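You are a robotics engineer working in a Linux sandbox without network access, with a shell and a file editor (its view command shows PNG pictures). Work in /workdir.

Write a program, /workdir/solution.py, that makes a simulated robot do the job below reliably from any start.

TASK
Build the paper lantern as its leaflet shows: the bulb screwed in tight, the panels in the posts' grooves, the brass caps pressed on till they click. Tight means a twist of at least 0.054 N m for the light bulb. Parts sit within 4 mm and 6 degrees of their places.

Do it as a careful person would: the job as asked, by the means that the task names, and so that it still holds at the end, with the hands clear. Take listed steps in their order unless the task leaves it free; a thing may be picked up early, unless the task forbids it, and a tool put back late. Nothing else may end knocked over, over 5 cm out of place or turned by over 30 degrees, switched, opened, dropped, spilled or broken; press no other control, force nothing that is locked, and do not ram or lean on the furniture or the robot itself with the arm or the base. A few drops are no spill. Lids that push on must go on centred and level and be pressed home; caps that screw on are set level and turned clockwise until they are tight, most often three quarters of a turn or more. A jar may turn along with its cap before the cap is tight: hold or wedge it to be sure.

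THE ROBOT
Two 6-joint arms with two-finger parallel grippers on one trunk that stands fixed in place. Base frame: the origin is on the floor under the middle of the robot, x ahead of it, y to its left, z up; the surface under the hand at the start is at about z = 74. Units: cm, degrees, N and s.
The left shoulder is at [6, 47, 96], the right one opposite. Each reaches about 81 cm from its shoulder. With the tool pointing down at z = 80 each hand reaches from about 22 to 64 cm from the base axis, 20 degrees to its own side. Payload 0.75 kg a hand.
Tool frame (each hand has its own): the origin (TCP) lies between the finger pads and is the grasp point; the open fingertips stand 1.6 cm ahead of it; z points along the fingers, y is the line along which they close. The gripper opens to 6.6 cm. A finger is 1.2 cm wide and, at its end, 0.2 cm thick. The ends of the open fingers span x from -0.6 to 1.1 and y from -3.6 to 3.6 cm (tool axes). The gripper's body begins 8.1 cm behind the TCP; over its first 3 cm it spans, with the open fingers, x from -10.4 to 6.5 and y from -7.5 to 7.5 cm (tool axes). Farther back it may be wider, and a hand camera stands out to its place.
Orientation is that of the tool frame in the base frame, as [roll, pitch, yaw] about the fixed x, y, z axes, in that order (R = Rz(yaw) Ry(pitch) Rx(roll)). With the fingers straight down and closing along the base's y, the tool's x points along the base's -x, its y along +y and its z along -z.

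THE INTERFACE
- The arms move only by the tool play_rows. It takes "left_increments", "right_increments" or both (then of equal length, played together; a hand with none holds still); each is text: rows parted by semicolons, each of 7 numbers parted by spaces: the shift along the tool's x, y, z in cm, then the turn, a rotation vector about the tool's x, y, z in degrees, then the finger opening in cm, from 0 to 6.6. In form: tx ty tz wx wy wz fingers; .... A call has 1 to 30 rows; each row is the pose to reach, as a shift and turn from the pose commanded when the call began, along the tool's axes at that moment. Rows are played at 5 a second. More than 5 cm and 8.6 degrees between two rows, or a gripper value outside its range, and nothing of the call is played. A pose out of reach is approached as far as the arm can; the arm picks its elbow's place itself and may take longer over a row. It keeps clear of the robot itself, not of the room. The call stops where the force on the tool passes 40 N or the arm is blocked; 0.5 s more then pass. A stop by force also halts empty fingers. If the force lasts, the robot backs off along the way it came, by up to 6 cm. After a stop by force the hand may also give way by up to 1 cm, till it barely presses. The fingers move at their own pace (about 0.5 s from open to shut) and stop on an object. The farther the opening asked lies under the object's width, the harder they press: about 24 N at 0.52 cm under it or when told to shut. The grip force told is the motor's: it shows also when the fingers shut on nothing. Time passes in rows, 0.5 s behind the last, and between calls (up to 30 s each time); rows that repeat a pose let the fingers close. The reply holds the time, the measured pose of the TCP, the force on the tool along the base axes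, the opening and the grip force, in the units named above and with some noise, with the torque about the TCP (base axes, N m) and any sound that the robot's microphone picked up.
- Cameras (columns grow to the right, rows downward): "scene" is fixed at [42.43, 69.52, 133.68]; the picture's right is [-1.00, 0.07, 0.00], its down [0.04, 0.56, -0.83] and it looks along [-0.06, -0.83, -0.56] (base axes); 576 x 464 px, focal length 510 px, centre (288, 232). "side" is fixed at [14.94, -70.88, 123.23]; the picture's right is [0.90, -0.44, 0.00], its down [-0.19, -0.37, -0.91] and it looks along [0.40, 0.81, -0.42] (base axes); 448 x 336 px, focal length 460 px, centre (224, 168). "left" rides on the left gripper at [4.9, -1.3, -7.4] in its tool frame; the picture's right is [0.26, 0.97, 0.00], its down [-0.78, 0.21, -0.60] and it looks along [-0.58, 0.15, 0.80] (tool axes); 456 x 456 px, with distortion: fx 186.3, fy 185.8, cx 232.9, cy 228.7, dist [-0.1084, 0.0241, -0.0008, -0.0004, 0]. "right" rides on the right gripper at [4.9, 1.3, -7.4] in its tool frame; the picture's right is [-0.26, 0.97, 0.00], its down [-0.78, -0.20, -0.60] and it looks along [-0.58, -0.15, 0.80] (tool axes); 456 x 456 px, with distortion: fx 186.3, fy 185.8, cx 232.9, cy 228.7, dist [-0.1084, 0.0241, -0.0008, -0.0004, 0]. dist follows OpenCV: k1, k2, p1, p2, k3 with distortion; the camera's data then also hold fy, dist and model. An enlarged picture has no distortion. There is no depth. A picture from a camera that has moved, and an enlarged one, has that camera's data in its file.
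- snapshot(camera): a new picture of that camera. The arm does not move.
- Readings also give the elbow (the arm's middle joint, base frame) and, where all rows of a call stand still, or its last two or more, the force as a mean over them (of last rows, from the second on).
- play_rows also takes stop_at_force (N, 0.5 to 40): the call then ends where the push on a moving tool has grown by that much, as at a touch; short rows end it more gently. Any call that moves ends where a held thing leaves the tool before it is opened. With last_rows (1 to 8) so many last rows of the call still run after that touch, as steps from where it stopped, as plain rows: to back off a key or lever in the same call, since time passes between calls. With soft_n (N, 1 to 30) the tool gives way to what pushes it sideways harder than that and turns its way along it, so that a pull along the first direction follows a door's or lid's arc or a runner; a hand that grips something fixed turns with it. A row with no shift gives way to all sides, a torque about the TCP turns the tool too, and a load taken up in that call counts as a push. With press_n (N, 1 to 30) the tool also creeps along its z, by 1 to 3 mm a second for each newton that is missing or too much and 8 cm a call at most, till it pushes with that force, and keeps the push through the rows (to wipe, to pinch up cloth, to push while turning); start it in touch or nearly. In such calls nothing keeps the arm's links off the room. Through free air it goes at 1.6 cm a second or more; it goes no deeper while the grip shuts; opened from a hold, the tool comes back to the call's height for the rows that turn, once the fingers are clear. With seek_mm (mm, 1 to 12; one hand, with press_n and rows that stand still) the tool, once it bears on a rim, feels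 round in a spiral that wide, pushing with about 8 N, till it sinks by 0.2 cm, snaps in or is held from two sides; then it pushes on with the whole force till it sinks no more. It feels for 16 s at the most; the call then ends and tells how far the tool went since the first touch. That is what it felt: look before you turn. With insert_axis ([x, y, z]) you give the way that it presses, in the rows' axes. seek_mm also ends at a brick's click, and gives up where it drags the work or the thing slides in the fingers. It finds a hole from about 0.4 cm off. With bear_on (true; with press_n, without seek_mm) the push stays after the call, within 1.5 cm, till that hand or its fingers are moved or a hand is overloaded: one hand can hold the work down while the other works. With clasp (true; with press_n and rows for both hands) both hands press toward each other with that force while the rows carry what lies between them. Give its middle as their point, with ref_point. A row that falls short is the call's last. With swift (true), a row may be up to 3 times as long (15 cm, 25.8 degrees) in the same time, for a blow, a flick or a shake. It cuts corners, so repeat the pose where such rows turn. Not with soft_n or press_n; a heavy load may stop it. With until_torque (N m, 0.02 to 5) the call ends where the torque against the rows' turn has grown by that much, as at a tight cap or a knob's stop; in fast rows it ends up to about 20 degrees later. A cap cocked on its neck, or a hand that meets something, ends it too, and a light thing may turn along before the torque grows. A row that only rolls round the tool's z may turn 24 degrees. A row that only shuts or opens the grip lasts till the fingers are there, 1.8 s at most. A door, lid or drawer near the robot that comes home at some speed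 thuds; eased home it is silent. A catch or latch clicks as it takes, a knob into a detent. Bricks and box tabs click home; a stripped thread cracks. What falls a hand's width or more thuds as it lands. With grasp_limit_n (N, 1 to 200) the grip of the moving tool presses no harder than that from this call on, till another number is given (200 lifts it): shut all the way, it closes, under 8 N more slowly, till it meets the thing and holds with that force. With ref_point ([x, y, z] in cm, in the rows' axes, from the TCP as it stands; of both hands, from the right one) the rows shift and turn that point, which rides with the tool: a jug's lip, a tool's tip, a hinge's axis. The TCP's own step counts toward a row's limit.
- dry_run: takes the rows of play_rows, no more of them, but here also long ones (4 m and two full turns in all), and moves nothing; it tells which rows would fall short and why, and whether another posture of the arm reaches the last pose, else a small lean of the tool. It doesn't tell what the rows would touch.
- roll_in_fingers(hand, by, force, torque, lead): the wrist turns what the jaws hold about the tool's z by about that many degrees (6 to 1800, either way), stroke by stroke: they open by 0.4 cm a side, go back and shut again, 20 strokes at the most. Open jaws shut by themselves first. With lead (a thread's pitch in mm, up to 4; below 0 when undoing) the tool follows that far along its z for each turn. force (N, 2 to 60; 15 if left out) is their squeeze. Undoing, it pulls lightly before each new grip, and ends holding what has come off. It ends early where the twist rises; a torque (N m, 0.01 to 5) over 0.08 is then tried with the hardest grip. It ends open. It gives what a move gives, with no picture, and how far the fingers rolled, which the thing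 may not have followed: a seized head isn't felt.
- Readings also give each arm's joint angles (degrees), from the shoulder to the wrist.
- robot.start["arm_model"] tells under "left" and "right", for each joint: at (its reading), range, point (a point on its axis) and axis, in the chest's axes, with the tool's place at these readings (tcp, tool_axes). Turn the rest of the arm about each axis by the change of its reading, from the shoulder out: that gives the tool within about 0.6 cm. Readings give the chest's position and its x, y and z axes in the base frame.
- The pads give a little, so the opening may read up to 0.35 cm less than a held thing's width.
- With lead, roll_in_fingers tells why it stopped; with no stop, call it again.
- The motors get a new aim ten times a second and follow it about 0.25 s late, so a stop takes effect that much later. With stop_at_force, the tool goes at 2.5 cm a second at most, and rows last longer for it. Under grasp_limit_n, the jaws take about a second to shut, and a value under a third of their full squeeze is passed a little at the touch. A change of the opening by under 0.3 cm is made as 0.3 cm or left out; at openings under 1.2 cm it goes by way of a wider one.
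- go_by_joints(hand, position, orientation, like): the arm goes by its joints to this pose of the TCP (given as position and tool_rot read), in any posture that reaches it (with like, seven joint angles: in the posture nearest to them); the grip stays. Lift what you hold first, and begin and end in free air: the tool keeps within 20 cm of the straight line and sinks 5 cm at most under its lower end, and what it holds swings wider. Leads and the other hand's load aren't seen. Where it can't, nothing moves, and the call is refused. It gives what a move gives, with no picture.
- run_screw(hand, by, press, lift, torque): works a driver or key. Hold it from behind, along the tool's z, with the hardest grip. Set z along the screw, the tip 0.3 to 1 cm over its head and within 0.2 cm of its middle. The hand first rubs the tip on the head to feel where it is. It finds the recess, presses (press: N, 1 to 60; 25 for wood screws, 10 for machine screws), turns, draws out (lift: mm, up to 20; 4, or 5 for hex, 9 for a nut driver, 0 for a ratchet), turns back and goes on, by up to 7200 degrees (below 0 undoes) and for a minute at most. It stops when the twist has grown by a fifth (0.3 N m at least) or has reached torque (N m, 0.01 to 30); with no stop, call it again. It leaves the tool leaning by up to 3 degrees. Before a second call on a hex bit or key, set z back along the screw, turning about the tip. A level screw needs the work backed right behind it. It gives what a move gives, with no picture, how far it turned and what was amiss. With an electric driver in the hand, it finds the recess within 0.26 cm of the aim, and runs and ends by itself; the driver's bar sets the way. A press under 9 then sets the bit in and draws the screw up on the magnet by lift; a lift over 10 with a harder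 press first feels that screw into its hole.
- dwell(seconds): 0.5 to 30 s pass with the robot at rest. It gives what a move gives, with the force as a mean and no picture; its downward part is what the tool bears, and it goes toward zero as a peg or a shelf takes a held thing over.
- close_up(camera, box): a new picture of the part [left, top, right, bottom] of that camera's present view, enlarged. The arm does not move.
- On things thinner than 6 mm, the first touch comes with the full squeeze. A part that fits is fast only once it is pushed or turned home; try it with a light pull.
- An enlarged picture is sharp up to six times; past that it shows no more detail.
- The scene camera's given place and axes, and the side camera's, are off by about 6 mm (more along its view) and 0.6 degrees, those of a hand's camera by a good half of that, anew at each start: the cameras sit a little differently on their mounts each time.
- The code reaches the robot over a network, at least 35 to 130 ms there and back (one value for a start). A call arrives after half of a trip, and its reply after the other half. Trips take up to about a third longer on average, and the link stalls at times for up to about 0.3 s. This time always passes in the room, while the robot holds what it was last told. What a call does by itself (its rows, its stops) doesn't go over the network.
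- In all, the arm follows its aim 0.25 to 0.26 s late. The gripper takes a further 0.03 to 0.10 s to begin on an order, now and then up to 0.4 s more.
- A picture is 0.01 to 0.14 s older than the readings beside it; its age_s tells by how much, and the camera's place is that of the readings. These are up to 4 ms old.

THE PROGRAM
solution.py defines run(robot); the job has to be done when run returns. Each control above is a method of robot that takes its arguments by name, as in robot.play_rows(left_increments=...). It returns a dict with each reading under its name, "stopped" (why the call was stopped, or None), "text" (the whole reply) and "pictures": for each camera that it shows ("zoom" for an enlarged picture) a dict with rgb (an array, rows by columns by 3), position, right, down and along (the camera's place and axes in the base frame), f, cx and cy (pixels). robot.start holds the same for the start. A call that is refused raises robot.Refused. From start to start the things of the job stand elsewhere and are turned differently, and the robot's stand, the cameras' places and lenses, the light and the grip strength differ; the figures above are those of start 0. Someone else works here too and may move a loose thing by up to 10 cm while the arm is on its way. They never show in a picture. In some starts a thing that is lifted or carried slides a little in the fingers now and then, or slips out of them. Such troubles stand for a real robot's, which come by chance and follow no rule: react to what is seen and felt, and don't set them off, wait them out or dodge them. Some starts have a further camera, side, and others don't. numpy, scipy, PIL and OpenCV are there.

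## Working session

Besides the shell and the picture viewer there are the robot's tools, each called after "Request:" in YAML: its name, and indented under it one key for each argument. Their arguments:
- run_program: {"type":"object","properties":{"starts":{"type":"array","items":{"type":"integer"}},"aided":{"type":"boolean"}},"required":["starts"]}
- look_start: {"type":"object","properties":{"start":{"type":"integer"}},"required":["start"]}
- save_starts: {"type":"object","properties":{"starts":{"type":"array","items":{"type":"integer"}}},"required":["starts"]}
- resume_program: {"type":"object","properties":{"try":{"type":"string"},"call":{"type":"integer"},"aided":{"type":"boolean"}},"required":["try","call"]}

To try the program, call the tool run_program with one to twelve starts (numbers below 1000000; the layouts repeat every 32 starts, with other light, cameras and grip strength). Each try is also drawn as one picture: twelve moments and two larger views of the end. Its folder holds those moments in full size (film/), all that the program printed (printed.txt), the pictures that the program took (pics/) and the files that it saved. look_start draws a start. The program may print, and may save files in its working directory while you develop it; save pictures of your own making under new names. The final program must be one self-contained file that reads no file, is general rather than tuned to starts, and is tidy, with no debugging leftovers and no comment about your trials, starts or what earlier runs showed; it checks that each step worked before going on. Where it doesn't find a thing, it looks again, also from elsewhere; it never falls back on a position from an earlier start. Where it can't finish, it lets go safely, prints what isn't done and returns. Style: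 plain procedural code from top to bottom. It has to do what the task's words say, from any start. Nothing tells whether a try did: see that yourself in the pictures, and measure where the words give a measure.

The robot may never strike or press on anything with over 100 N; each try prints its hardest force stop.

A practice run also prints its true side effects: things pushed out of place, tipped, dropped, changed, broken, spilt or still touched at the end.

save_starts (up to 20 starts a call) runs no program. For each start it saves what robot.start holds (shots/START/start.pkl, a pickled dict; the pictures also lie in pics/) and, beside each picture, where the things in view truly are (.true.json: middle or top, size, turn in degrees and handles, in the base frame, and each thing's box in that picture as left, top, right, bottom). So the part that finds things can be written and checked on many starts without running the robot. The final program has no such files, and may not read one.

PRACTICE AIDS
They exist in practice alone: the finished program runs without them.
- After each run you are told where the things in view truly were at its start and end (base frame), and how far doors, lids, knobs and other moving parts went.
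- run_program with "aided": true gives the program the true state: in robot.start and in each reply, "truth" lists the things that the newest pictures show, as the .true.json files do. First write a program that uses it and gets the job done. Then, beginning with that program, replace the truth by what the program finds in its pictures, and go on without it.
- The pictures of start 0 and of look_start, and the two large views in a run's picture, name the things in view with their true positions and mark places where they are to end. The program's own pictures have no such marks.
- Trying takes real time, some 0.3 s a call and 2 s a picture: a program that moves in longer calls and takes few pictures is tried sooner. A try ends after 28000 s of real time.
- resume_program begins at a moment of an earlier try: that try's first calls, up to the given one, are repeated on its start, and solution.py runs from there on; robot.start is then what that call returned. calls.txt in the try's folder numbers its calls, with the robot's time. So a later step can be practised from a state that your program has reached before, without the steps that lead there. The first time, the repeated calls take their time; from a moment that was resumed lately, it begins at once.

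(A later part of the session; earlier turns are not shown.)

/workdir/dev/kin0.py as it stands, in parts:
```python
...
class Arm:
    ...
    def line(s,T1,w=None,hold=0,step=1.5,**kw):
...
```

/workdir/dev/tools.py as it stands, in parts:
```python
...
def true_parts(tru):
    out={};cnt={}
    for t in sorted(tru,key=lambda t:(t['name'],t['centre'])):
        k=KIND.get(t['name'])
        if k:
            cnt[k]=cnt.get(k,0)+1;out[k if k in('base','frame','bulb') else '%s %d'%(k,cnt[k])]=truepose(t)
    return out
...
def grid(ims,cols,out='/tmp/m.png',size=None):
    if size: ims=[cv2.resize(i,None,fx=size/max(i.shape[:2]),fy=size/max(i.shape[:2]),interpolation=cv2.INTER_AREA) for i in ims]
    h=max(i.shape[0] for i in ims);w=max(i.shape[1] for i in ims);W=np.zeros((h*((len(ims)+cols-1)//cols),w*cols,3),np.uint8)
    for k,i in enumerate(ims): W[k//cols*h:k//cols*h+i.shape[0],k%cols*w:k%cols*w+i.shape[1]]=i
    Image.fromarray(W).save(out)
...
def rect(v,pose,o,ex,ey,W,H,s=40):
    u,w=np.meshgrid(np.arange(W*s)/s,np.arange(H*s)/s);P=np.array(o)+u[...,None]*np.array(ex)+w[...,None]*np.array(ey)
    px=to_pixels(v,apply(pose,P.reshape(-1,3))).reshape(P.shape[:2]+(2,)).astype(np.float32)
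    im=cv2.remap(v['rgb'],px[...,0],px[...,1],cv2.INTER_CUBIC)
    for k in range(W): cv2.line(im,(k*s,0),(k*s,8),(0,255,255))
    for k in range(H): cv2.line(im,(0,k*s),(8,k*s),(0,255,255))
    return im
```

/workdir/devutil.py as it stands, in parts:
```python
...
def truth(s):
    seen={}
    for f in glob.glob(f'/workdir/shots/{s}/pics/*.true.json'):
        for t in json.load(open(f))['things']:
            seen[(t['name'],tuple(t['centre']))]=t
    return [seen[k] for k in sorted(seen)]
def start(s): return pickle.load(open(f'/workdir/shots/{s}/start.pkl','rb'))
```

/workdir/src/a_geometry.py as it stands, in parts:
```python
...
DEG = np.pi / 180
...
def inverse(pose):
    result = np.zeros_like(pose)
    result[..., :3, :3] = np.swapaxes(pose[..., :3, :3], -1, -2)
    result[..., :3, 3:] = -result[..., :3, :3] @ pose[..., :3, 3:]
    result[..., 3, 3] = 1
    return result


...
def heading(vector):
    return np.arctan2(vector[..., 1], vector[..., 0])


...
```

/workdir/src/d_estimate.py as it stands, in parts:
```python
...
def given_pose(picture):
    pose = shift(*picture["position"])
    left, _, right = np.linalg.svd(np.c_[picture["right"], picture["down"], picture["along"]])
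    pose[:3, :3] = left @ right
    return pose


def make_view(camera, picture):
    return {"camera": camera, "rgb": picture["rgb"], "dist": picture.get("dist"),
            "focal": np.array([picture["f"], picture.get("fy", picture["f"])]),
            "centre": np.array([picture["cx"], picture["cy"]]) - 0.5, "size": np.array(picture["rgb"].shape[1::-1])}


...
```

```bash
cd /workdir && cat src/g_finding.py src/h_grips.py src/i_handling.py
```

```text
# ---------------------------------------------------------------- finding the parts: by colour, then by edges

DARK, ORANGE, BRASS, PALE, WHITE, BARE = range(6)
BENCH = shift(*combinations(np.arange(23, 72, 0.5), np.arange(-62, 48, 0.5), [TABLE]))[:, :3, 3]
SLOTS = {"post rack": [shift(0, y, 0) for y in (-7.8, -2.6, 2.6, 7.8)],
         "panel rack": [flat_pose(x, 0, np.pi / 2, 0.4) for x in (-6, -2, 2, 6)]}
LYING = {"cap": shift(-1.35, 0, 0.85) @ turn_y(90 * DEG), "bulb": shift(-3.6, 0, 0.8) @ turn_y(79 * DEG)}


def grid_points(xs, ys, zs):
    return np.stack(combinations(xs, ys, zs), 1).astype(float)


def rim_points(x, y, z):
    points = grid_points(np.linspace(-x, x, 5), np.linspace(-y, y, 5), [z])
    return points[(np.abs(points[:, 0]) == x) | (np.abs(points[:, 1]) == y)]


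def all_round(count, period=2 * np.pi):
    return np.arange(count) * period / count


def colour_pattern(kind):
    """How a part may rest on the table, and probes (points, colour, weight) that tell it by its colours.

    The first probe's first point shows its colour however the part is turned.
    """
    if kind == "base":
        return turn_z(all_round(9, np.pi / 2)), [
            (grid_points([0, -0.8, 0.8], [0, -0.8, 0.8], [4]), PALE, 0.4), (rim_points(6.4, 6.4, 1.6), DARK, 0.7),
            (rim_points(8.8, 8.8, 1.2), DARK, -0.4)]
    if kind == "frame":
        return turn_z(all_round(18, np.pi)), [
            (grid_points([0, -2.5, 2.5], [0], [4]), DARK, 0.3), (rim_points(5.9, 5.9, 0.6), DARK, 0.8),
            (rim_points(7.8, 7.8, 0.5), DARK, -0.4), (grid_points([-2, 2], [-2.4, 0, 2.4], [0]), DARK, -0.25)]
    if kind == "post rack":
        return turn_z(np.arange(-12, 13, 3) * DEG), [
            (grid_points([0], [2.6, -2.6, 7.8, -7.8], [9, 3.5, 6, 12, 15]), ORANGE, 1.1),
            (grid_points([-2.4, 0, 2.4], [-10.4, -5.2, 0, 5.2, 10.4], [6, 14]), ORANGE, -0.5)]
    if kind == "panel rack":
        slots = [2, -2, 6, -6]
        return turn_z(np.arange(-12, 13, 3) * DEG), [
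            (grid_points(slots, [0, -2.3, 2.3], [13.5]), ORANGE, 0.6),
            (grid_points(slots, [-4.6, 4.6], [4, 8, 12]), ORANGE, 0.7),
            (grid_points([-8, 0, 8], [-6.3, 6.3], [6, 15]), ORANGE, -0.4)]
    if kind == "bulb":
        return turn_z(all_round(24)) @ LYING[kind], [
            (np.r_[grid_points([0], [0], [3.6, 2.3, 6.6]), grid_points([0], [-1.1, 1.1], [3.6, 5.6])], WHITE, 1.0),
            (np.r_[grid_points([0], [-2.7, 2.7], [2, 5.5]), grid_points([0], [0], [-1, 8.8])], WHITE, -0.6),
            (grid_points([0], [-1.3, 1.3], [0.4]), WHITE, -0.2)]
    return np.r_[turn_z(all_round(24)) @ LYING[kind], [np.eye(4)]], [
        (np.r_[grid_points([0], [0], [1.35, 0.4, 2.3]), grid_points([0], [-0.55, 0.55], [0.25, 1, 1.85])], BRASS, 1.1),
        (np.r_[grid_points([0], [-1.5, 1.5], [0.3, 1.3, 2.3]), grid_points([0], [0], [-0.9, 3.5])], BRASS, -0.6)]


def colour_layers(rgb):
    """Redness, yellowness and brightness, which shade changes little."""
    logs = np.log(cv2.GaussianBlur(rgb, (0, 0), 0.7).astype(np.float32) + 10)
    return np.array([logs[..., 0] - logs[..., 1], logs[..., 1] - logs[..., 2], logs.mean(2)])


def colour_maps(view):
    """For each colour of the kit, how much each pixel has it. They are judged against the wood of the table."""
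    layers = colour_layers(view["rgb"])
    wood = (np.abs(layers[0] - 0.15) < 0.09) & (np.abs(layers[1] - 0.25) < 0.11) & (layers[2] > 4)
    table = np.median(layers[:, wood], axis=1) if wood.mean() > 0.03 else np.array([0.15, 0.25, 4.8])
    red, yellow, bright = layers - table[:, None, None]

    def over(value, softness):
        return np.clip(0.5 + value / softness, 0, 1)

    pale = over(-0.045 - red, 0.05) * over(-0.04 - yellow, 0.07)
    return np.array([
        over(1.1 * red - yellow - 0.1, 0.06) * over(red + 0.125, 0.04) * over(0.07 - yellow, 0.1) * over(0.3 - bright, 0.4),
        over(red - 0.11, 0.07) * over(1.5 * red + 0.08 - yellow, 0.1) * over(yellow, 0.1),
        over(yellow - 1.5 * red - 0.15, 0.12) * over(yellow - 0.14, 0.1),
        pale * over(bright + 0.45, 0.3), pale * over(bright - 0.12, 0.25),
        over(0.07 - np.abs(red), 0.03) * over(0.11 - np.abs(yellow), 0.04)])


def colour_at(cell, view, colour, points):
    """How much of a colour the picture shows at points of the room; nothing where they lie outside it."""
    if "colours" not in view:
        view["colours"] = colour_maps(view)
    seen = apply(inverse(pose_of(cell, view["camera"])), points)
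    pixels = np.clip(to_pixels(view, seen) + 0.5, 0, view["size"] - 1).astype(int)
    return view["colours"][colour, pixels[..., 1], pixels[..., 0]] * inside_picture(view, seen, 0)


def colour_guesses(cell, view, kind, places):
    """Poses of a part at the places on the table, with how well each suits the picture's colours; best first."""
    rests, probes = colour_pattern(kind)
    places = places[colour_at(cell, view, probes[0][1], places + apply(rests[0], probes[0][0][0])) > 0.3]
    scores = np.array([sum(weight * colour_at(cell, view, colour, places[:, None] + apply(rest, points)).mean(1)
                           for points, colour, weight in probes) for rest in rests])
    rest, place = np.unravel_index(np.argsort(-scores.ravel())[:4000], scores.shape)
    return shift(*places[place].T) @ rests[rest], scores[rest, place], places[place]


def enter_part(cell, camera, name, pose):
    """Enters a part where a camera shows it, a rack with what stands in it. Gives the names to be measured."""
    middle = corners_of_shape(shape_of(name), pose).mean(0)
    axes = inverse(pose) @ shift(*middle)
    set_frame(cell, name, pose, doubt((8, 8, 0.02), (0.1, 0.1, 40), axes) + doubt(0.03, 2) * (kind_of(name) in LYING))
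    rows = relation(cell, camera, name)[1]
    near = doubt((0.45, 0.45, 50), (200, 200, 2.5 if name in SLOTS else 8), axes)
    absorb(cell, rows, rows @ cell["doubt"] @ rows.T + PICTURE_DOUBT, np.linalg.inv(near))
    if name not in SLOTS:
        return [name]
    names = [f"{name.split()[0]} {k + 1}" for k in range(4)]
    for member, place in zip(names, SLOTS[name]):
        set_frame(cell, member, place, standing_doubt(member), name)
    return names


def standing_doubt(name):
    """How a part may stand in its slot of a rack."""
    return doubt((0.15, 0.08, 0.03), (2, 0.15, 0.7)) if kind_of(name) == "panel" else doubt((0.08, 0.08, 0.03), (0.5, 0.5, 2))


def examine(cell, camera, name, guess):
    """Takes a close picture of a guess, and enters the part if its edges are there."""
    corners = corners_of_shape(shape_of(name), guess)
    if name in SLOTS:
        corners = np.r_[corners, corners + 15 * Z]
    view = take_view(cell, camera, round_about(corners, 1.8))
    places = grid_points(*[np.arange(-2, 2.1, 0.2) + value for value in corners.mean(0)[:2]], [TABLE])
    poses, scores, _ = colour_guesses(cell, view, kind_of(name), places)
    poses, best, best_quality = poses[scores > max(0.3, scores.max(initial=0) - 0.35)], None, 0.5
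    for _ in range(1 if name in SLOTS else 7):
        if len(poses) == 0:
            break
        trial = copy_of(cell)
        qualities = [measure(trial, view, member) or 0 for member in enter_part(trial, camera, name, poses[0])]
        quality = np.median(qualities)
        if quality > best_quality:
            best, best_quality = trial, quality
        poses = poses[np.trace(poses[:, :3, :3] @ poses[0, :3, :3].T, axis1=1, axis2=2) < 1 + 2 * np.cos(25 * DEG)]
    if best:
        cell.update(best)
    return best is not None


def free_places(cell, places, radius, without=()):
    """Which places on the table have no known thing within a radius."""
    poses, halves = box_list(GROUND[1:] + cell["scenery"] + loose_bodies(cell, without))
    local = ((places[:, None, None] + 1.2 * Z - poses[:, None, :3, 3]) @ poses[:, :3, :3])[:, :, 0]
    return np.linalg.norm(np.maximum(np.abs(local) - halves, 0), axis=2).min(1) > radius


def search_view(cell, camera, missing, places):
    """Looks for the missing parts in one camera's picture of these places. Gives those that are still missing."""
    view = take_view(cell, camera, places)
    missing = list(missing)
    for kind in dict.fromkeys(kind_of(name) for name in missing):
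        poses, scores, spots = colour_guesses(cell, view, kind, places[free_places(cell, places, 0.5, missing)])
        left, misses = scores > 0.42, 0
        while left.any() and misses < 2 and kind in map(kind_of, missing):
            best, name = np.argmax(left), next(name for name in missing if kind_of(name) == kind)
            if examine(cell, camera, name, poses[best]):
                missing.remove(name)
                set_scenery(cell)
            else:
                misses += 1
            left &= np.linalg.norm(spots - spots[best], axis=1) > (1.9 if kind == "cap" else 5)
    return missing


def in_sight(cell, camera, points):
    """Which points a camera sees, and not from too far."""
    pose = pose_of(cell, camera)
    seen = apply(inverse(pose), points)
    lens = cell["lenses"][camera]
    sighted = inside_picture(lens, seen, 20) & (np.linalg.norm(seen, axis=1) < lens["focal"][0] / 3.6)
    for body, boxes in screens(cell, camera, None):
        sighted &= ~blocked(apply(inverse(body), points), apply(inverse(body), pose[:3, 3]), boxes)
    return sighted


def find_parts(cell, missing, hands=HANDS, near=None, rounds=10):
    """Searches the table, or its part near a point, for parts. Gives those that were not found."""
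    places = BENCH if near is None else BENCH[np.linalg.norm(BENCH - near, axis=1) < 16]
    samples = places[::37][free_places(cell, places[::37], 1, missing)] + Z
    unseen = np.ones(len(samples))
    cameras = [camera for camera in cell["lenses"] if camera.split()[0] not in HANDS]
    cameras = cameras if near is None else [hands[0] + " camera"] + cameras
    for turn in range(len(cameras) + rounds):
        if not missing:
            break
        if turn < len(cameras):
            camera = cameras[turn]
        else:
            target = samples[cell["random"].choice(len(samples), p=unseen / unseen.sum())]
            options = [(hand, q) for hand in hands for q in viewpoints(cell, hand, target, (28, 48), 4, count=20)]
            if not options:
                continue
            hand, q = max(options, key=lambda option: unseen @ in_sight(
                imagine_at(cell, *option), option[0] + " camera", samples))
            if not travel(cell, hand, q, hold=1):
                continue
            camera = hand + " camera"
        sighted = in_sight(cell, camera, samples)
        if sighted.any():
            unseen[sighted] *= 0.15 if turn >= len(cameras) else 0.5
            missing = search_view(cell, camera, missing, places[cKDTree(samples[sighted]).query(places)[0] < 6])
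    return missing


def set_scenery(cell):
    """Keeps the arms off what is no part of the job: the leaflets behind the kit and the other kits beside it."""
    if not all(rack in cell["poses"] for rack in SLOTS):
        cell["scenery"], cell["ceiling"] = [], [(np.eye(4), np.array([((22, -90, 70), (90, 90, 93)),
                                                                       ((66, -90, 70), (90, 90, 108))], float))]
        return
    rack = pose_of(cell, "post rack")
    leaning = np.array([((0, -50, 0), (12, 70, 34))], float)
    cell["scenery"] = [(rack @ shift(33.7, 0, 0) @ turn_y(28 * DEG), leaning),
                       (rack @ shift(28, -120, 0) @ turn_y(28 * DEG), leaning),
                       (rack, np.array([((-9, -110, 0), (23, -43.5, 9.5)), ((-3.5, -110, 0), (21.5, -42.3, 2)),
                                        ((-2.9, -36.8, 0), (2.9, -32.25, 2.1)), ((2.5, 15.2, 0), (26, 38, 5.5)),
                                        ((-9, 32, 0), (34, 90, 12))], float))]
    cell["ceiling"] = []


# ---------------------------------------------------------------- ways to hold the parts
# A grip is a pose of the tool in the part's axes. A round part that is taken askew turns as the
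# fingers shut, so each grip has a second pose for when it is held. Ease is the opposite of cost.

BACK, SPARE = 4.5, 0.9


def grip_set(kind, grips, cost, width, squeeze=200, held=None):
    body = [(grips, np.concatenate([body_boxes(hand) for hand in HANDS]))]
    keep = gaps(body, box_list([(np.eye(4), SHAPES[kind]["boxes"])])) > 0.7
    return {"taken": grips[keep], "held": (grips if held is None else held)[keep], "cost": cost[keep],
            "width": (width + 0 * cost)[keep], "squeeze": squeeze}


def base_grips():
    azimuth, lean = combinations(all_round(24), np.arange(0, 46, 15) * DEG)
    low_edge = FINGER_TIP * np.cos(lean) + 0.6 * np.sin(lean)
    grips = shift(0, 0, BASE_TOP + 0.4 + low_edge) @ tool_turn(azimuth, lean) @ shift(-0.3, 0, 0)
    grips[:, :2, 3] -= 0.5 * grips[:, :2, 2]
    return grip_set("base", grips, (lean / (35 * DEG)) ** 2, 3.15)


def post_grips():
    height, azimuth, lean = combinations([8, 9.5, 11, 12.5, 14], all_round(4), np.arange(-60, 71, 10) * DEG)
    cost = ((height - 9) / 4) ** 2 + ((np.abs(lean) - 40 * DEG) / (30 * DEG)) ** 2 + 1.0 * (lean <= 0)
    return grip_set("post", shift(0, 0, height) @ tool_turn(azimuth, lean) @ shift(-0.3, 0, 0), cost, 1.6)


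def panel_grips():
    along, azimuth, lean = combinations(np.arange(-3.75, 3.8, 0.75), all_round(2), np.arange(-70, 71, 10) * DEG)
    grips = turn_z(azimuth) @ shift(along, 0, PANEL_HEIGHT - 0.3) @ tool_turn(0, lean) @ shift(-0.3, 0, 0)
    return grip_set("panel", grips, (along / 3.5) ** 2 + (lean / (50 * DEG)) ** 2, 0.5)


def frame_grips():
    azimuth, lean = combinations(all_round(2), np.arange(-30, 61, 10) * DEG)
    grips = shift(0, 0, HANDLE_TOP - 0.6) @ tool_turn(azimuth, lean) @ shift(-0.3, 0, 0)
    return grip_set("frame", grips, ((lean - 15 * DEG) / (35 * DEG)) ** 2, 1.22)


def round_grips(kind, heights, pull, squeeze, skews):
    """Grips all round a body of revolution; and, for one that lies, grips that are askew to it."""
    leans = np.arange(-130, 131, 10) * DEG
    height, azimuth, lean, skew = np.c_[combinations(heights, all_round(24), leans, [0]),
                                        combinations(heights, [0, np.pi], leans, skews)]
    width = 2 * np.interp(height + 0.5, *SHAPES[kind]["profile"].T[::-1])
    endways = np.abs(skew) > 60 * DEG
    taken, held = (shift(0, 0, height) @ turn_x(turn) @ tool_turn(azimuth, lean) @ shift(-0.3, 0, -pull)
                   for turn in (skew, endways * np.sign(skew) * np.pi / 2))
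    widths = np.where(endways, 2.7 + 0.4 * np.abs(np.cos(skew)), width + 2 * np.abs(skew))
    return grip_set(kind, taken, (wrap(skew, np.pi / 2) / (25 * DEG)) ** 2 + 0.7 * endways, widths, squeeze, held)


GRIPS = {"base": base_grips(), "post": post_grips(), "panel": panel_grips(), "frame": frame_grips(),
         "cap": round_grips("cap", [1.3], 0.95, 200, DEG * np.array([-105, -90, -75, -30, -15, 15, 30, 75, 90, 105])),
         "bulb": round_grips("bulb", [1.0, 2.5, 3.9, 5.3], 0.4, 12, DEG * np.array([-30, -15, 15, 30]))}


def clearance(cell, hand, tools, opening, fixed):
    """The room that an arm has at these tool poses. The fingertips may come right down to the table."""
    base = shoulder(cell, hand)
    bodies = arm_bodies(hand, link_poses(base, posture(base, tools)), opening)
    lowered = np.concatenate([shift(0, 0, -0.8) @ fixed[0][:1], fixed[0][1:]]), fixed[1]
    return np.minimum(gaps(bodies[:-2], fixed, 2.0) - 0.5, gaps(bodies[-2:], lowered, 1.5))


def ease(cell, hand, name, places, state, before, rise=4.5, most=1200):
    """For each place of a part and each grip, how easily a hand comes and goes there, added to an ease before."""
    grips, widths = GRIPS[kind_of(name)][state], GRIPS[kind_of(name)]["width"]
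    result = np.zeros((len(places), len(grips))) + before
    place, grip = np.nonzero(np.isfinite(result) & (np.abs(places[:, 2, :3] @ grips[:, :3, 1].T) < 0.12))
    tools = places[place] @ grips[grip]
    qs = posture(shoulder(cell, hand), np.array([tools, shift(0, 0, rise) @ tools, tools @ shift(0, 0, -BACK)]))
    bend = joint_room(qs).min(0) / DEG
    score = result[place, grip] - (np.maximum(12 - bend, 0) / 8) ** 2
    best = np.flatnonzero((bend > 1) & (tools[:, 2, 2] < -0.2))
    best = best[np.argsort(-score[best])[:most]]
    fixed, free = room(cell, [name]), np.full(len(best), 1.5)
    for up, back in ((0, 0), (0, 0.5), (0, 1), (0.33, 0), (0.66, 0), (1, 0)):
        if len(best):
            passing = shift(0, 0, up * rise) @ tools[best] @ shift(0, 0, -back * BACK)
            free = np.minimum(free, clearance(cell, hand, passing, widths[grip[best]] + SPARE * (up == 0), fixed))
            best, free = best[free > 0.2], free[free > 0.2]
    result[:] = -np.inf
    result[place[best], grip[best]] = score[best] - (np.maximum(1.2 - free, 0) / 0.6) ** 2
    return result


def ease_of_taking(cell, hand, name):
    return ease(cell, hand, name, pose_of(cell, name)[None], "taken", -GRIPS[kind_of(name)]["cost"])[0]


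def best_move(cell, name, places, costs=0, rise=4.5):
    """The easiest way to carry a part to one of the places: its ease, the hand, the grip's and the place's index."""
    moves = []
    for hand in HANDS:
        scores = ease(cell, hand, name, places, "held", ease_of_taking(cell, hand, name) - np.reshape(costs, (-1, 1)), rise)
        place, grip = np.unravel_index(np.argmax(scores), scores.shape)
        moves.append((scores[place, grip], hand, grip, place))
    return max(moves, key=lambda move: move[0])


# ---------------------------------------------------------------- taking, carrying and letting go

WEIGHT = {"base": 4.0, "frame": 1.0}


def go_to(cell, hand, tool, **options):
    """Brings the tool to a pose through free air, with the other arm out of the way."""
    q = posture(shoulder(cell, hand), tool)
    make_room(cell, hand, [q])
    return travel(cell, hand, q, **options) or (
        travel(cell, OTHER[hand], PARKED[OTHER[hand]]) and travel(cell, hand, q, **options))


def widest_opening(cell, hand, name, tool, width):
    """An opening that leaves the fingers as much room outside as inside."""
    spares = np.arange(SPARE, 2.3, 0.2)
    free = clearance(cell, hand, np.array([tool] * len(spares)), width + spares, room(cell, [name]))
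    return min(6.6, width + spares[np.argmax(np.minimum(free + 0.1, spares / 2) + 0.05 * spares)])


def pick_up(cell, hand, name, grip, rise=4.5):
    """Looks at a part once more, takes it and lifts it. Tells whether the hand has it."""
    holding, arm = GRIPS[kind_of(name)], cell["arms"][hand]
    taken, held, width = (holding[key][grip] for key in ("taken", "held", "width"))
    planned = pose_of(cell, name) @ taken
    opening = widest_opening(cell, hand, name, planned, width)
    if not go_to(cell, hand, planned @ shift(0, 0, -BACK), opening=opening, hold=1):
        return False
    if not sharpen(cell, name, hand, [taken[:3, 3]], 0.12, [name], rounds=3)[name]:
        return False
    tool = pose_of(cell, name) @ taken
    make_room(cell, hand, [posture(shoulder(cell, hand), tool)])
    settle(cell, hand, tool @ shift(0, 0, -2.8), 0.25)
    settle(cell, hand, tool, 0.2, tries=2)
    set_fingers(cell, hand, 0, grasp_limit_n=holding["squeeze"])
    miss = to_twist(inverse(pose_of(cell, hand)) @ tool) * (1, 0, 1, 0, 1, 0)
    set_frame(cell, name, from_twist(miss) @ inverse(held), doubt(0.01, 0.1), hand)
    loosen(cell, name, slide_doubt(cell, name, 0.15, 2))
    arm.update(holds=name, lift=WEIGHT.get(name, 0))
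    go_straight(cell, hand, shift(0, 0, rise) @ pose_of(cell, hand), 1.2)
    return arm["width"] > 0.2


def let_go(cell, hand, pose, covariance, parent=None):
    """Opens the fingers and draws back. The part is taken to be at this pose."""
    arm = cell["arms"][hand]
    name, tool = arm["holds"], pose_of(cell, hand)
    arm.update(holds=None, lift=0)
    set_frame(cell, name, pose, covariance, parent)
    set_fingers(cell, hand, widest_opening(cell, hand, name, tool, arm["width"] + 0.2))
    go_straight(cell, hand, tool @ shift(0, 0, -BACK))


def tool_for(cell, hand, place):
    """The tool's pose that brings the held part to a place."""
    return place @ inverse(cell["poses"][cell["arms"][hand]["holds"]])
```

```bash
cd /workdir && cat build.py lg dev/tools.py dev/harness.py dev/e2.py dev/e3.py dev/t_plan.py dev/lib.py devutil.py
```

```text
"""build.py            -> final solution.py
build.py dev/x.py ..  -> development build with the harness and these scripts appended"""
import sys,glob
text=''.join(open(f).read() for f in sorted(glob.glob('/workdir/src/*.py')))
if len(sys.argv)>1:
    text+='\n'+''.join(open(f).read()+'\n' for f in ['/workdir/dev/tools.py','/workdir/dev/harness.py']+sys.argv[1:])
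compile(text,'solution.py','exec');open('/workdir/solution.py','w').write(text);print(len(text.splitlines()),'lines')
#!/bin/bash
# lg RUN [see] : the log of a run, without the ordinary sightings
for f in /workdir/runs/$1*/log.txt; do echo "== $f"; if [ -n "$2" ]; then cat $f; else awk '!/   see /||/REJECTED|WIDER/' $f; fi | sed 's/np.float64//g' | cut -c1-230; done
import pickle,time,json,glob,os
from PIL import Image
np.set_printoptions(precision=2,suppress=True,linewidth=200)
KIND={'lantern base':'base','lantern top frame':'frame','lantern post':'post','paper panel':'panel','brass post cap':'cap','light bulb':'bulb'}
def truepose(t):
    n=t['name'];x,y,z=t['centre'];a=t['yaw']*DEG
    if 'bulb' in n: return shift(x,y,z)@turn_z(a+np.pi)@turn_y(t['tilt']*DEG)@shift(0,0,-t['size'][2]/2)
    if 'cap' in n: return shift(x,y,z)@turn_z(a)@turn_y(t['tilt']*DEG)@shift(0,0,-t['size'][2]/2)
    return flat_pose(x,y,a,z-t['size'][2]/2)
def true_parts(tru):
    out={};cnt={}
    for t in sorted(tru,key=lambda t:(t['name'],t['centre'])):
        k=KIND.get(t['name'])
        if k:
            cnt[k]=cnt.get(k,0)+1;out[k if k in('base','frame','bulb') else '%s %d'%(k,cnt[k])]=truepose(t)
    return out
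def put_truth(cell,tru):
    P=true_parts(tru)
    for n,T in P.items():
        k=kind_of(n);set_frame(cell,n,T,{'panel':doubt((.05,.3,.03),(2,.2,.5)),'cap':doubt(.06,1),'bulb':doubt(.2,2),'post':doubt((.05,.05,.03),(.3,.3,1))}.get(k,doubt((.05,.05,.01),(.05,.05,.5))))
    p=P['post 1'][:3,3];set_frame(cell,'post rack',flat_pose(p[0],p[1]+7.8,0),doubt(.05,.1));set_frame(cell,'panel rack',flat_pose(p[0]+18,p[1]+12.3,0),doubt(.05,.1))
    if 'set_scenery' in globals(): set_scenery(cell)
def loadpic(f):
    p=json.load(open(f[:-4]+'.json'));p['rgb']=np.array(Image.open(f).convert('RGB'));return p
def draw(view,items,scale=1):
    im=cv2.resize(view['rgb'],None,fx=scale,fy=scale,interpolation=cv2.INTER_CUBIC)
    for pose,fit in items:
        px=(to_pixels(view,apply(pose,fit['samples'][0]))+0.5)*scale-0.5
        for p,a in zip(px,fit['agree']): cv2.circle(im,tuple(np.round(p*8).astype(int)),6,(0,255,0) if a>0.4 else (255,0,0),-1,cv2.LINE_AA,3)
    return im
def drawboxes(im,view,cam,bodies,col=(0,255,255),scale=1):
    for pose,boxes in bodies:
        for lo,hi in boxes:
            for l in prism(np.array([hi[:2],(lo[0],hi[1]),lo[:2],(hi[0],lo[1])]),lo[2],hi[2]):
                P=apply(inverse(cam)@pose,np.linspace(l[0],l[1],6))
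                if (P[:,2]>1).all(): cv2.polylines(im,[np.round(((to_pixels(view,P)+.5)*scale-.5)*8).astype(np.int32)],False,col,1,cv2.LINE_AA,3)
    return im
def grid(ims,cols,out='/tmp/m.png',size=None):
    if size: ims=[cv2.resize(i,None,fx=size/max(i.shape[:2]),fy=size/max(i.shape[:2]),interpolation=cv2.INTER_AREA) for i in ims]
    h=max(i.shape[0] for i in ims);w=max(i.shape[1] for i in ims);W=np.zeros((h*((len(ims)+cols-1)//cols),w*cols,3),np.uint8)
    for k,i in enumerate(ims): W[k//cols*h:k//cols*h+i.shape[0],k%cols*w:k%cols*w+i.shape[1]]=i
    Image.fromarray(W).save(out)
class Fake:
    Refused=ValueError
    def __init__(s,st): s.start=st
def loadview(run,n):
    c,v=pickle.load(open(glob.glob(f'/workdir/runs/{run}*/views/%04d.pkl'%n)[0],'rb'));P=np.zeros((216,216));k=len(c['doubt']);P[:k,:k]=c['doubt'];c['doubt']=P;return c,v
def rect(v,pose,o,ex,ey,W,H,s=40):
    u,w=np.meshgrid(np.arange(W*s)/s,np.arange(H*s)/s);P=np.array(o)+u[...,None]*np.array(ex)+w[...,None]*np.array(ey)
    px=to_pixels(v,apply(pose,P.reshape(-1,3))).reshape(P.shape[:2]+(2,)).astype(np.float32)
    im=cv2.remap(v['rgb'],px[...,0],px[...,1],cv2.INTER_CUBIC)
    for k in range(W): cv2.line(im,(k*s,0),(k*s,8),(0,255,255))
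    for k in range(H): cv2.line(im,(0,k*s),(8,k*s),(0,255,255))
    return im
import re,traceback
DEV={'n':0,'t':0,'log':None,'views':0,'t0':time.time(),'last':None,'cell':None}
def say(*a):
    if DEV['log'] is None: DEV['log']=open('log.txt','w');os.makedirs('views',exist_ok=True)
    print('[%d %.0fs]'%(DEV['n'],DEV['t']),*[('%.2f'%x if isinstance(x,float) else x) for x in a],file=DEV['log'],flush=True)
class Proxy:
    def __init__(s,robot): s.r=robot;s.start=robot.start;s.Refused=robot.Refused
    def __getattr__(s,k):
        def call(**kw):
            try: r=getattr(s.r,k)(**kw)
            except s.Refused as e: say('REFUSED',k,str(e)[:300]);raise
            DEV['n']+=1;DEV['t']=r.get('time_s',DEV['t']);DEV['last']=r
            if k not in('close_up','snapshot'): DEV.setdefault('calls',[]).append((DEV['n'],k,kw,{a:b for a,b in r.items() if a not in('pictures','text','truth')}))
            extra=[l for l in r['text'].splitlines() if not re.match(r'(time_s|left_|right_|chest|left joints|right joints|left joints allow)',l) and l.strip() and 'joints allow' not in l]
            if k not in('close_up','snapshot') and (r['stopped'] or extra): say('   reply',k,(' | '.join(extra) or r['stopped'])[:300])
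            return r
        return call
def bare(cell): return dict(copy_of(cell),robot=None,lenses={k:{a:b for a,b in v.items() if a in('camera','dist','focal','centre','size')} for k,v in cell['lenses'].items()})
def checkpoint(cell,label):
    pickle.dump((DEV['n'],label,bare(cell)),open('cp_%04d.pkl'%DEV['n'],'wb'));say('CHECKPOINT',label)
def restore(robot,path):
    n,label,cell=pickle.load(open(path,'rb'));DEV['n']=n;cell['robot']=robot;note(cell,robot.start)
    for h in HANDS:
        a=cell['arms'][h];a.setdefault('lift',0)
        if 'goal' not in a: a['goal']=joints(cell,h);a['trim']=np.zeros(6)
    cell.setdefault('ceiling',[]);return cell
_take_view=take_view
def take_view(cell,camera,points):
    v=_take_view(cell,camera,points);v['id']=DEV['n'];v['fits']=[]
    if DEV['log'] is None: say('')
    c=bare(cell);c['doubt']=c['doubt'].astype(np.float32) if 0 else c['doubt'][:6*len(c['slots']),:6*len(c['slots'])]
    pickle.dump((c,v),open('views/%04d.pkl'%v['id'],'wb'));Image.fromarray(v['rgb']).save('views/%04d.jpg'%v['id'],quality=88);return v
_match_shape=match_shape
def match_shape(view,shape,pose,spread,screens=()):
    f=_match_shape(view,shape,pose,spread,screens);DEV.setdefault('fits',[]).append((pose,f));return f
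_measure=measure
def measure(cell,view,name,leeway=None):
    DEV['fits']=[];q=_measure(cell,view,name,leeway);F=DEV['fits'];wide=bool(q and len(F)>1 and F[1][1] and F[1][1]['quality']==q);pose,f=F[int(wide)]
    if 'id' in view:
        if f:
            say('   see',view['id'],view['camera'].split()[0],name,'q%.2f n%d s%.0f'%(f['quality'],f['count'],f['surprise']),('WIDER' if wide else '') if q else 'REJECTED',f['twist'][:3],(f['twist'][3:]/DEG).round(1))
            view['fits'].append((pose@from_twist(f['twist']),f));Image.fromarray(draw(view,view['fits'])).save('views/%04d.jpg'%view['id'],quality=88)
        else: say('   see',view['id'],view['camera'].split()[0],name,'hidden')
    return q
def Q(q): return {k:v and round(float(v),2) for k,v in q.items()}
def brief(T): return '%s yaw %.1f tilt %.1f'%(T[:3,3],heading(T[:3,0] if abs(T[2,2])>.7 else T[:3,2])/DEG,np.arccos(np.clip(T[2,2],-1,1))/DEG)
def guarded(f):
    def run(robot):
        try: f(Proxy(robot))
        except Exception: say(traceback.format_exc());print(traceback.format_exc()[-700:])
        pickle.dump(DEV.get('calls'),open('calls.pkl','wb'))
        say('END real %.0fs cpu %.0fs'%(time.time()-DEV['t0'],time.process_time()))
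    return run
import sys;sys.path.insert(0,'/workdir')
from devutil import truth as saved_truth,start as saved_start
def which_start(robot):
    for s in range(32):
        if os.path.exists(f'/workdir/shots/{s}') and np.allclose(saved_start(s)['pictures']['scene']['position'],robot.start['pictures']['scene']['position'],atol=.02): return s

def lean_of(T): return 'lean %d az %d'%(round(np.arccos(-T[2,2])/DEG*(1 if T[2,0]<=0 else -1)),round(heading(T[:3,2])/DEG))
def rel(cell,name,place):
    t=to_twist(inverse(place)@pose_of(cell,name));return 'mm %s deg %s'%((t[:3]*10).round(1),(t[3:]/DEG).round(1))
def photo(cell,camera,points,r=1): return take_view(cell,camera+' camera',round_about(points,r))
def hole(cell,k): return pose_of(cell,'base')@shift(*PITCH*CORNERS[k],HOLE_FLOOR)@turn_z(np.pi+k*np.pi/2)
@guarded
def run(robot):
    cell=restore(robot,glob.glob('/workdir/runs/010_start0/cp_*.pkl') and sorted(glob.glob('/workdir/runs/010_start0/cp_*.pkl'))[0]);set_scenery(cell)
    site=flat_pose(45.5,6.3,np.pi/2)
    e,h,g,_=best_move(cell,'base',site[None]);say('base',e,h,lean_of(site@GRIPS['base']['held'][g]))
    say('picked',pick_up(cell,h,'base',g),cell['arms'][h]['width'],cell['arms'][h]['force'],brief(pose_of(cell,'base')))
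    loosen(cell,'base',doubt(.2,4));say(sharpen(cell,'base',None,[(0,0,0)],.1,['base'],rounds=2),brief(pose_of(cell,'base')))
    go_straight(cell,h,tool_for(cell,h,shift(0,0,2)@site));say(brief(pose_of(cell,'base')));settle(cell,h,tool_for(cell,h,shift(0,0,2)@site),.2);say(brief(pose_of(cell,'base')))
    go_straight(cell,h,tool_for(cell,h,site),1);cell['arms'][h]['lift']=0;go_straight(cell,h,tool_for(cell,h,site),1);say(brief(pose_of(cell,'base')))
    let_go(cell,h,site,doubt((.4,.4,.02),(.1,.1,3)));say(sharpen(cell,'base',h,[(7,7,0)],.05,['base']),brief(pose_of(cell,'base')))
    checkpoint(cell,'base placed')
    posts=['post %d'%k for k in (1,2,3,4)];holes=[0,1,2,3]
    for trial in range(4):
        far=max(holes,key=lambda k:np.linalg.norm(hole(cell,k)[:2,3]-(6,47)))
        e,h,g,_,name=max((best_move(cell,n,hole(cell,far)[None])+(n,) for n in posts),key=lambda m:m[0]);holes.remove(far);posts.remove(name)
        G=GRIPS['post']['held'][g];say(name,'hole',far,e,h,G[2,3],lean_of(pose_of(cell,name)@G),lean_of(hole(cell,far)@G))
        if e<-50: break
        say('picked',pick_up(cell,h,name,g),cell['arms'][h]['width'])
        say('went',go_to(cell,h,tool_for(cell,h,shift(0,0,4.5)@hole(cell,far))))
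        go_straight(cell,h,tool_for(cell,h,shift(0,0,3)@hole(cell,far)),hold=1)
        loosen(cell,name,slide_doubt(cell,name,.2,2));loosen(cell,'base',doubt((.1,.1,0),(0,0,.5)))
        say(sharpen(cell,name,'base',[(0,0,0)],.03,['base',name]),point_doubt(cell,'base',name,[(0,0,0)]),rel(cell,name,hole(cell,far)))
        if trial==0: checkpoint(cell,'hover')
        for attempt in range(3):
            foot=cell['poses'][name][:3,3]
            T=tool_for(cell,h,shift(0,0,2.4)@hole(cell,far));go_straight(cell,h,T);settle(cell,h,T,.1,foot);say('settled',rel(cell,name,hole(cell,far)))
            arm=cell['arms'][h];axis=forward(SHOULDER[h],arm['aim'])[:3,:3].T@-Z
            r=play(cell,h,np.array([arm['aim']]*3),press_n=8,seek_mm=4,insert_axis=axis.round(4).tolist());say('sought',rel(cell,name,hole(cell,far)),arm['force'])
            restate_aim(cell,h)
            loosen(cell,name,slide_doubt(cell,name,.1,2));loosen(cell,'base',doubt((.2,.2,0),(0,0,1)))
            say(sharpen(cell,name,'base',[(0,0,0)],.03,['base',name]),rel(cell,name,hole(cell,far)),brief(pose_of(cell,'base')))
            if (inverse(hole(cell,far))@pose_of(cell,name))[2,3]<1: break
            go_straight(cell,h,shift(0,0,1.5)@pose_of(cell,h))
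        let_go(cell,h,inverse(pose_of(cell,'base'))@hole(cell,far),doubt((.03,.03,.3),(.7,.7,1)),'base')
        say(sharpen(cell,name,'base',[(0,0,17)],.03,['base',name]),rel(cell,name,hole(cell,far)))
        checkpoint(cell,'post in')
def hole(cell,k): return pose_of(cell,'base')@shift(*PITCH*CORNERS[k],HOLE_FLOOR)@turn_z(np.pi+k*np.pi/2)
def tilted(place,corner,inset,height,tilt):
    v=np.r_[0.8*corner,0];ax=np.r_[-corner[1],corner[0],0]/2**.5
    return place@shift(*(v*(1-inset/.8)+height*Z))@from_twist(np.r_[0,0,0,ax*tilt])@shift(*-v)
@guarded
def run(robot):
    cell=restore(robot,'/workdir/runs/011_start0/cp_0085.pkl');h='left';name='post 3';arm=cell['arms'][h];rng=np.random.default_rng(0)
    for trial in range(12):
        corner=CORNERS[trial%4];tilt=(8,8,5)[trial//4]*DEG;F=((1.5,2.5),(0.8,1.5),(1.2,2.0))[trial//4]
        H=hole(cell,2);go_straight(cell,h,tool_for(cell,h,tilted(H,corner,.3,3,tilt)),hold=1)
        loosen(cell,name,slide_doubt(cell,name,.2,3));loosen(cell,'base',doubt((.15,.15,0),(0,0,1)))
        sharpen(cell,name,'base',[(0,0,0)],.05,['base',name]);H=hole(cell,2);d=H[:3,:2]@corner/2**.5
        T=tool_for(cell,h,tilted(H,corner,.3,2.5,tilt));settle(cell,h,T,.2,cell['poses'][name][:3,3],3)
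        say('trial',trial,corner,F,'base',pose_of(cell,'base')[:2,3],'settled',rel(cell,name,tilted(H,corner,.3,2.5,tilt)))
        depth=lambda:2-(inverse(H)@pose_of(cell,name))[2,3]
        push(cell,h,[(tool_for(cell,h,tilted(H,corner,.3,1.85,tilt)),-F[1]*Z)]);a=rel(cell,name,H)[:22]
        push(cell,h,[(tool_for(cell,h,tilted(H,corner,0,1.6,tilt)),F[0]*d-F[1]*Z)]);b=rel(cell,name,H)[:22]
        push(cell,h,[(tool_for(cell,h,shift(0,0,1.5)@H),F[0]*d/2-F[1]*Z)]);say('  touch',a,'corner',b,'upright',rel(cell,name,H))
        if depth()>.35:
            push(cell,h,[(tool_for(cell,h,H),-F[1]*Z)]);say('  HOME',rel(cell,name,H),arm['force'])
        push(cell,h,[(tool_for(cell,h,shift(0,0,3)@H),0*Z)])
    checkpoint(cell,'out')
exec(open('/workdir/dev/lib.py').read())
def lean_of(T): return round(np.arccos(-T[2,2])/DEG*(1 if T[2,0]<=0 else -1)),round(heading(T[:3,2])/DEG)
def mk(s):
    cell=start_cell(Fake(start(s)));put_truth(cell,truth(s));return cell
if __name__=='__main__':
  print({k:len(v['taken']) for k,v in GRIPS.items()})
  for s in (0,1,3):
    cell=mk(s)
    for n in parts(cell,*GRIPS):
        out=[]
        for h in HANDS:
            t=time.time();e=ease_of_taking(cell,h,n);g=GRIPS[kind_of(n)]['taken'][np.argmax(e)]
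            out.append((h,int(np.isfinite(e).sum()),round(e.max(),2),lean_of(pose_of(cell,n)@g),round(time.time()-t,2)))
        print(s,n,out)
import sys,glob,pickle,time,json,os
sys.path.insert(0,'/workdir')
for _f in sorted(glob.glob('/workdir/src/*.py')): exec(compile(open(_f).read(),_f,'exec'))
exec(open('/workdir/dev/tools.py').read())
from devutil import truth,start
import json,glob,pickle,numpy as np
def truth(s):
    seen={}
    for f in glob.glob(f'/workdir/shots/{s}/pics/*.true.json'):
        for t in json.load(open(f))['things']:
            seen[(t['name'],tuple(t['centre']))]=t
    return [seen[k] for k in sorted(seen)]
def start(s): return pickle.load(open(f'/workdir/shots/{s}/start.pkl','rb'))
```

View /workdir/start0/pics/000_scene.png

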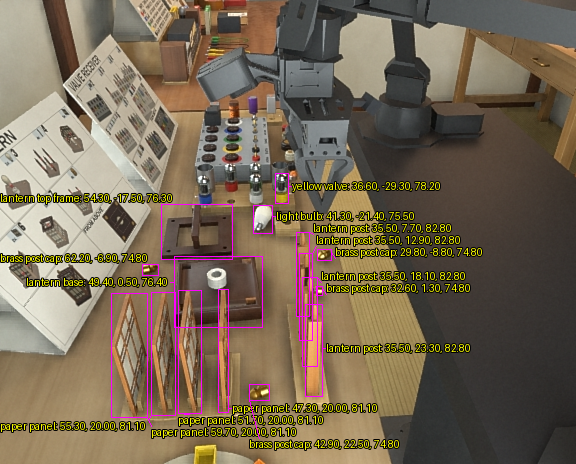

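```bash
cd /workdir && ./lg 014 | head -50; ls runs; ls runs/011_start0; cat > /tmp/lay.py <<'E'
exec(open('/workdir/dev/lib.py').read())
for s in range(16):
    P=true_parts(truth(s));o=P['post 1'][:2,3]-(35.5,7.7)
    f=lambda n:'(%.0f,%.0f|%.0f)'%(*(P[n][:2,3]),heading(P[n][:3,0] if abs(P[n][2,2])>.7 else P[n][:3,2])/DEG) if n in P else '?'
    print(s,o.round(0),'side' in start(s)['pictures'],'B',f('base'),'F',f('frame'),'b',f('bulb'),'c',*[f('cap %d'%k) for k in (1,2,3,4)],[round(heading(P['post %d'%k][:3,0])/DEG) for k in (1,2,3,4)])
E
OMP_NUM_THREADS=1 python3 /tmp/lay.py
```

```text
== /workdir/runs/014_start0/log.txt
[87 204s] 
[90 206s] trial 0 [1 1] (1.5, 2.5) base [45.57  6.46] settled mm [-0.   0.2  0.6] deg [-0.1  0.   0.6]
[93 212s]   touch mm [-4.7 -0.3 20. ] de corner mm [-1.3  1.9 19.4] de upright mm [0.6 5.4 8.8] deg [1.3 0.5 1. ]
[94 214s]   HOME mm [-0.7  3.2  0.4] deg [0.8 0.3 0.4] [-3.4  2.7  7.8]
[99 220s] trial 1 [-1  1] (1.5, 2.5) base [45.49  6.56] settled mm [ 0.1  0.8 -0.6] deg [ 0.  -0.   0.3]
[102 224s]   touch mm [ 0.8  2.7 13.5] de corner mm [-0.9  4.2 12.8] de upright mm [-2.6  8.1  9.4] deg [1.6 0.8 0.6]
[103 226s]   HOME mm [-0.1  3.5 -0.5] deg [0.7 0.6 0.5] [-1.8  1.7  7.7]
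[111 236s] trial 2 [-1 -1] (1.5, 2.5) base [45.43  6.64] settled mm [ 0.9 -1.6 -5.8] deg [-0.3 -0.4 -0.2]
[114 244s]   touch mm [ 3.9  1.4 20.4] de corner mm [ 2.4 -2.6 19.3] de upright mm [ 0.4 -3.7 18.5] deg [0.  0.9 0.5]
[119 249s] trial 3 [ 1 -1] (1.5, 2.5) base [45.42  6.64] settled mm [ 0.1 -0.4  0.6] deg [ 0.3  0.  -0.1]
[122 254s]   touch mm [-3.7  4.6 20.4] de corner mm [ 2.6 -4.5 17.6] de upright mm [ 2.3 -4.5 17.4] deg [0.2 0.8 1.1]
[127 260s] trial 4 [1 1] (0.8, 1.5) base [45.42  6.64] settled mm [ 0.3 -0.3  0.5] deg [ 0.1 -0.  -0.2]
[130 266s]   touch mm [-2.5 -1.4 20.1] de corner mm [-0.6  1.2 15.9] de upright mm [ 0.2  3.2 10.3] deg [0.8 0.5 0.6]
[131 267s]   HOME mm [-0.4  1.7  1. ] deg [ 0.4  0.1 -0. ] [-1.1  0.9  6.8]
[136 273s] trial 5 [-1  1] (0.8, 1.5) base [45.42  6.64] settled mm [-0.8 -0.1 -0.2] deg [ 0.  -0.  -0.1]
[139 278s]   touch mm [ 0.7  0.6 18.4] de corner mm [ 0.3  1.9 14.6] de upright mm [-1.3  3.7 10.7] deg [0.9 0.6 0.3]
[140 279s]   HOME mm [-0.3  1.4  0.9] deg [0.3 0.2 0.2] [-5.4  7.9  8.4]
[146 286s] trial 6 [-1 -1] (0.8, 1.5) base [45.42  6.65] settled mm [-0.8 -0.  -1.6] deg [ 0.2  0.  -0.1]
[149 293s]   touch mm [ 0.7  4.5 21. ] de corner mm [-1.2  0.5 19.9] de upright mm [-0.5 -3.  17.6] deg [0.  0.9 0.8]
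[155 299s] trial 7 [ 1 -1] (0.8, 1.5) base [45.41  6.65] settled mm [ 1.6  0.2 -1.1] deg [ 0.  -0.4  0.2]
[158 304s]   touch mm [-3.8  4.9 21. ] de corner mm [-2.9  1.4 20.3] de upright mm [-0.3 -2.9 19.4] deg [-0.3  0.3  0.4]
[163 309s] trial 8 [1 1] (1.2, 2.0) base [45.41  6.64] settled mm [ 0.2  0.2 -0.8] deg [-0.1  0.1 -0.1]
[166 314s]   touch mm [-0.6 -0.1 12.7] de corner mm [ 0.1  3.2 12.2] de upright mm [0.5 4.1 8.1] deg [1.1 0.4 0.9]
[167 316s]   HOME mm [-0.7  1.7  0.3] deg [0.5 0.3 0.2] [-1.9  0.8  6.5]
[172 321s] trial 9 [-1  1] (1.2, 2.0) base [45.41  6.65] settled mm [ 0.4 -0.9 -0.6] deg [-0.2 -0.2 -0. ]
[175 325s]   touch mm [ 2.5 -2.  20.4] de corner mm [-2.3  4.6 12.5] de upright mm [-1.7  5.8  9. ] deg [1.2 0.5 0.3]
[176 326s]   HOME mm [-0.6  2.5  0.8] deg [0.5 0.2 0. ] [-2.4  2.   8.2]
[181 332s] trial 10 [-1 -1] (1.2, 2.0) base [45.41  6.66] settled mm [-0.2  1.  -1.5] deg [-0.  -0.  -0.1]
[184 337s]   touch mm [ 2.7  4.4 20.7] de corner mm [ 1.  -3.  19.5] de upright mm [ 1.4 -3.9 19. ] deg [0.  0.5 0.5]
[190 343s] trial 11 [ 1 -1] (1.2, 2.0) base [45.41  6.65] settled mm [-1.   0.2 -1.1] deg [ 0.   0.2 -0.3]
[193 347s]   touch mm [-4.1  4.1 20.7] de corner mm [-1.5 -1.5 19.6] de upright mm [-0.7 -3.1 19.9] deg [-0.3  0.7  0.4]
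[194 349s] CHECKPOINT out
[194 349s] END real 256s cpu 7s
002_start5
003_start0
004_start0
005_start0
006_start0
007_start0
007_start1
007_start3
008_start5
009_start0
010_start0
011_start0
012_start0
013_start0
013_start1
013_start3
014_start0
calls.pkl
calls.txt
cp_0069.pkl
cp_0085.pkl
cp_0125.pkl
cp_0178.pkl
cp_0223.pkl
cp_0276.pkl
film
film.png
log.txt
pics
printed.txt
solution.py
views
0 [0. 0.] True B (49,0|94) F (54,-18|-88) b (42,-18|-108) c (29,-10|36) (31,1|-7) (42,22|21) (63,-7|-163) [-90, 0, 90, -90]
1 [  0. -20.] True B (54,-18|-177) F (55,-37|-112) b (33,-33|-109) c (37,-17|-93) (37,-30|-10) (42,5|105) (42,-27|-53) [-90, 0, 90, -90]
2 [0. 0.] True B (50,4|143) F (52,-16|-97) b (40,-17|111) c (29,-5|25) (30,-13|54) (39,-22|67) (62,-3|-24) [-90, 0, 90, -90]
3 [-5. -5.] True B (53,-2|19) F (53,-20|-96) b (41,5|-126) c (35,-12|-29) (38,-27|0) (42,-11|121) (43,-18|153) [-90, 0, 90, -90]
4 [0. 0.] True B (48,4|-102) F (49,-16|-4) b (60,3|80) c (31,2|84) (31,-1|5) (35,-13|112) (41,23|54) [-90, 0, 90, -90]
5 [0. 5.] True B (48,9|99) F (50,-13|-177) b (60,-8|75) c (29,24|36) (33,-4|4) (44,19|136) (68,7|142) [-90, 0, 90, -90]
6 [0. 0.] True B (50,3|61) F (53,-15|-90) b (32,-14|2) c (28,9|-66) (34,-8|75) (44,-20|-126) (65,-7|177) [-90, 0, 90, -90]
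7 [-5. -5.] True B (54,-1|-102) F (53,-19|165) b (41,-9|151) c (27,-10|-139) (36,-27|-16) (40,-20|-105) (56,-32|137) [-90, 0, 90, -90]
8 [  0. -20.] True B (54,-18|-133) F (58,-39|-89) b (39,-40|24) c (29,8|-2) (39,-31|-142) (38,-19|-23) (42,1|-117) [-90, 0, 90, -90]
9 [  0. -20.] True B (56,-16|-125) F (53,-35|-96) b (37,-30|59) c (35,11|117) (41,-11|-69) (41,-1|20) (43,6|-109) [-90, 0, 90, -90]
10 [-5. -5.] True B (47,1|-175) F (48,-22|-19) b (32,-12|96) c (29,27|-31) (35,7|-87) (38,-12|99) (55,-10|-179) [-90, 0, 90, -90]
11 [0. 0.] True B (53,3|27) F (59,-18|-104) b (31,-25|86) c (35,-9|-156) (41,2|-93) (42,-9|-25) (44,-20|-77) [-90, 0, 90, -90]
12 [-5. -5.] True B (52,-2|150) F (55,-24|-98) b (37,-32|101) c (32,-19|87) (37,-10|171) (35,8|7) (36,1|-51) [-90, 0, 90, -90]
13 [0. 0.] True B (50,-0|179) F (53,-17|9) b (26,-27|30) c (27,15|30) (31,-1|121) (36,0|24) (62,-7|78) [-90, 0, 90, -90]
14 [-5. -5.] True B (48,-2|-92) F (53,-21|-173) b (41,-28|113) c (27,33|4) (31,-7|115) (32,-17|-138) (61,-1|99) [-90, 0, 90, -90]
15 [-5.  0.] True B (41,0|174) F (51,-18|-166) b (62,3|156) c (25,-3|65) (28,-8|-122) (39,-14|103) (62,-5|159) [-90, 0, 90, -90]
```

```bash
cd /workdir && cat > /tmp/top.py <<'E'
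exec(open('/workdir/dev/lib.py').read())
ims=[]
for s in (0,1,3):
    st=start(s);p=st['pictures']['scene'];v=make_view('scene camera',p);C=given_pose(p)
    im=rect(v,inverse(C),(15,45,74),(1,0,0),(0,-1,0),65,100,6)
    for x in range(20,80,10): cv2.line(im,((x-15)*6,0),((x-15)*6,600),(0,255,255),1)
    for y in range(-50,45,10): cv2.line(im,(0,(45-y)*6),(390,(45-y)*6),(0,255,255) if y else (255,0,0),1)
    ims.append(im)
grid(ims,3)
E
OMP_NUM_THREADS=1 python3 /tmp/top.py
```

```text
(no output)
```

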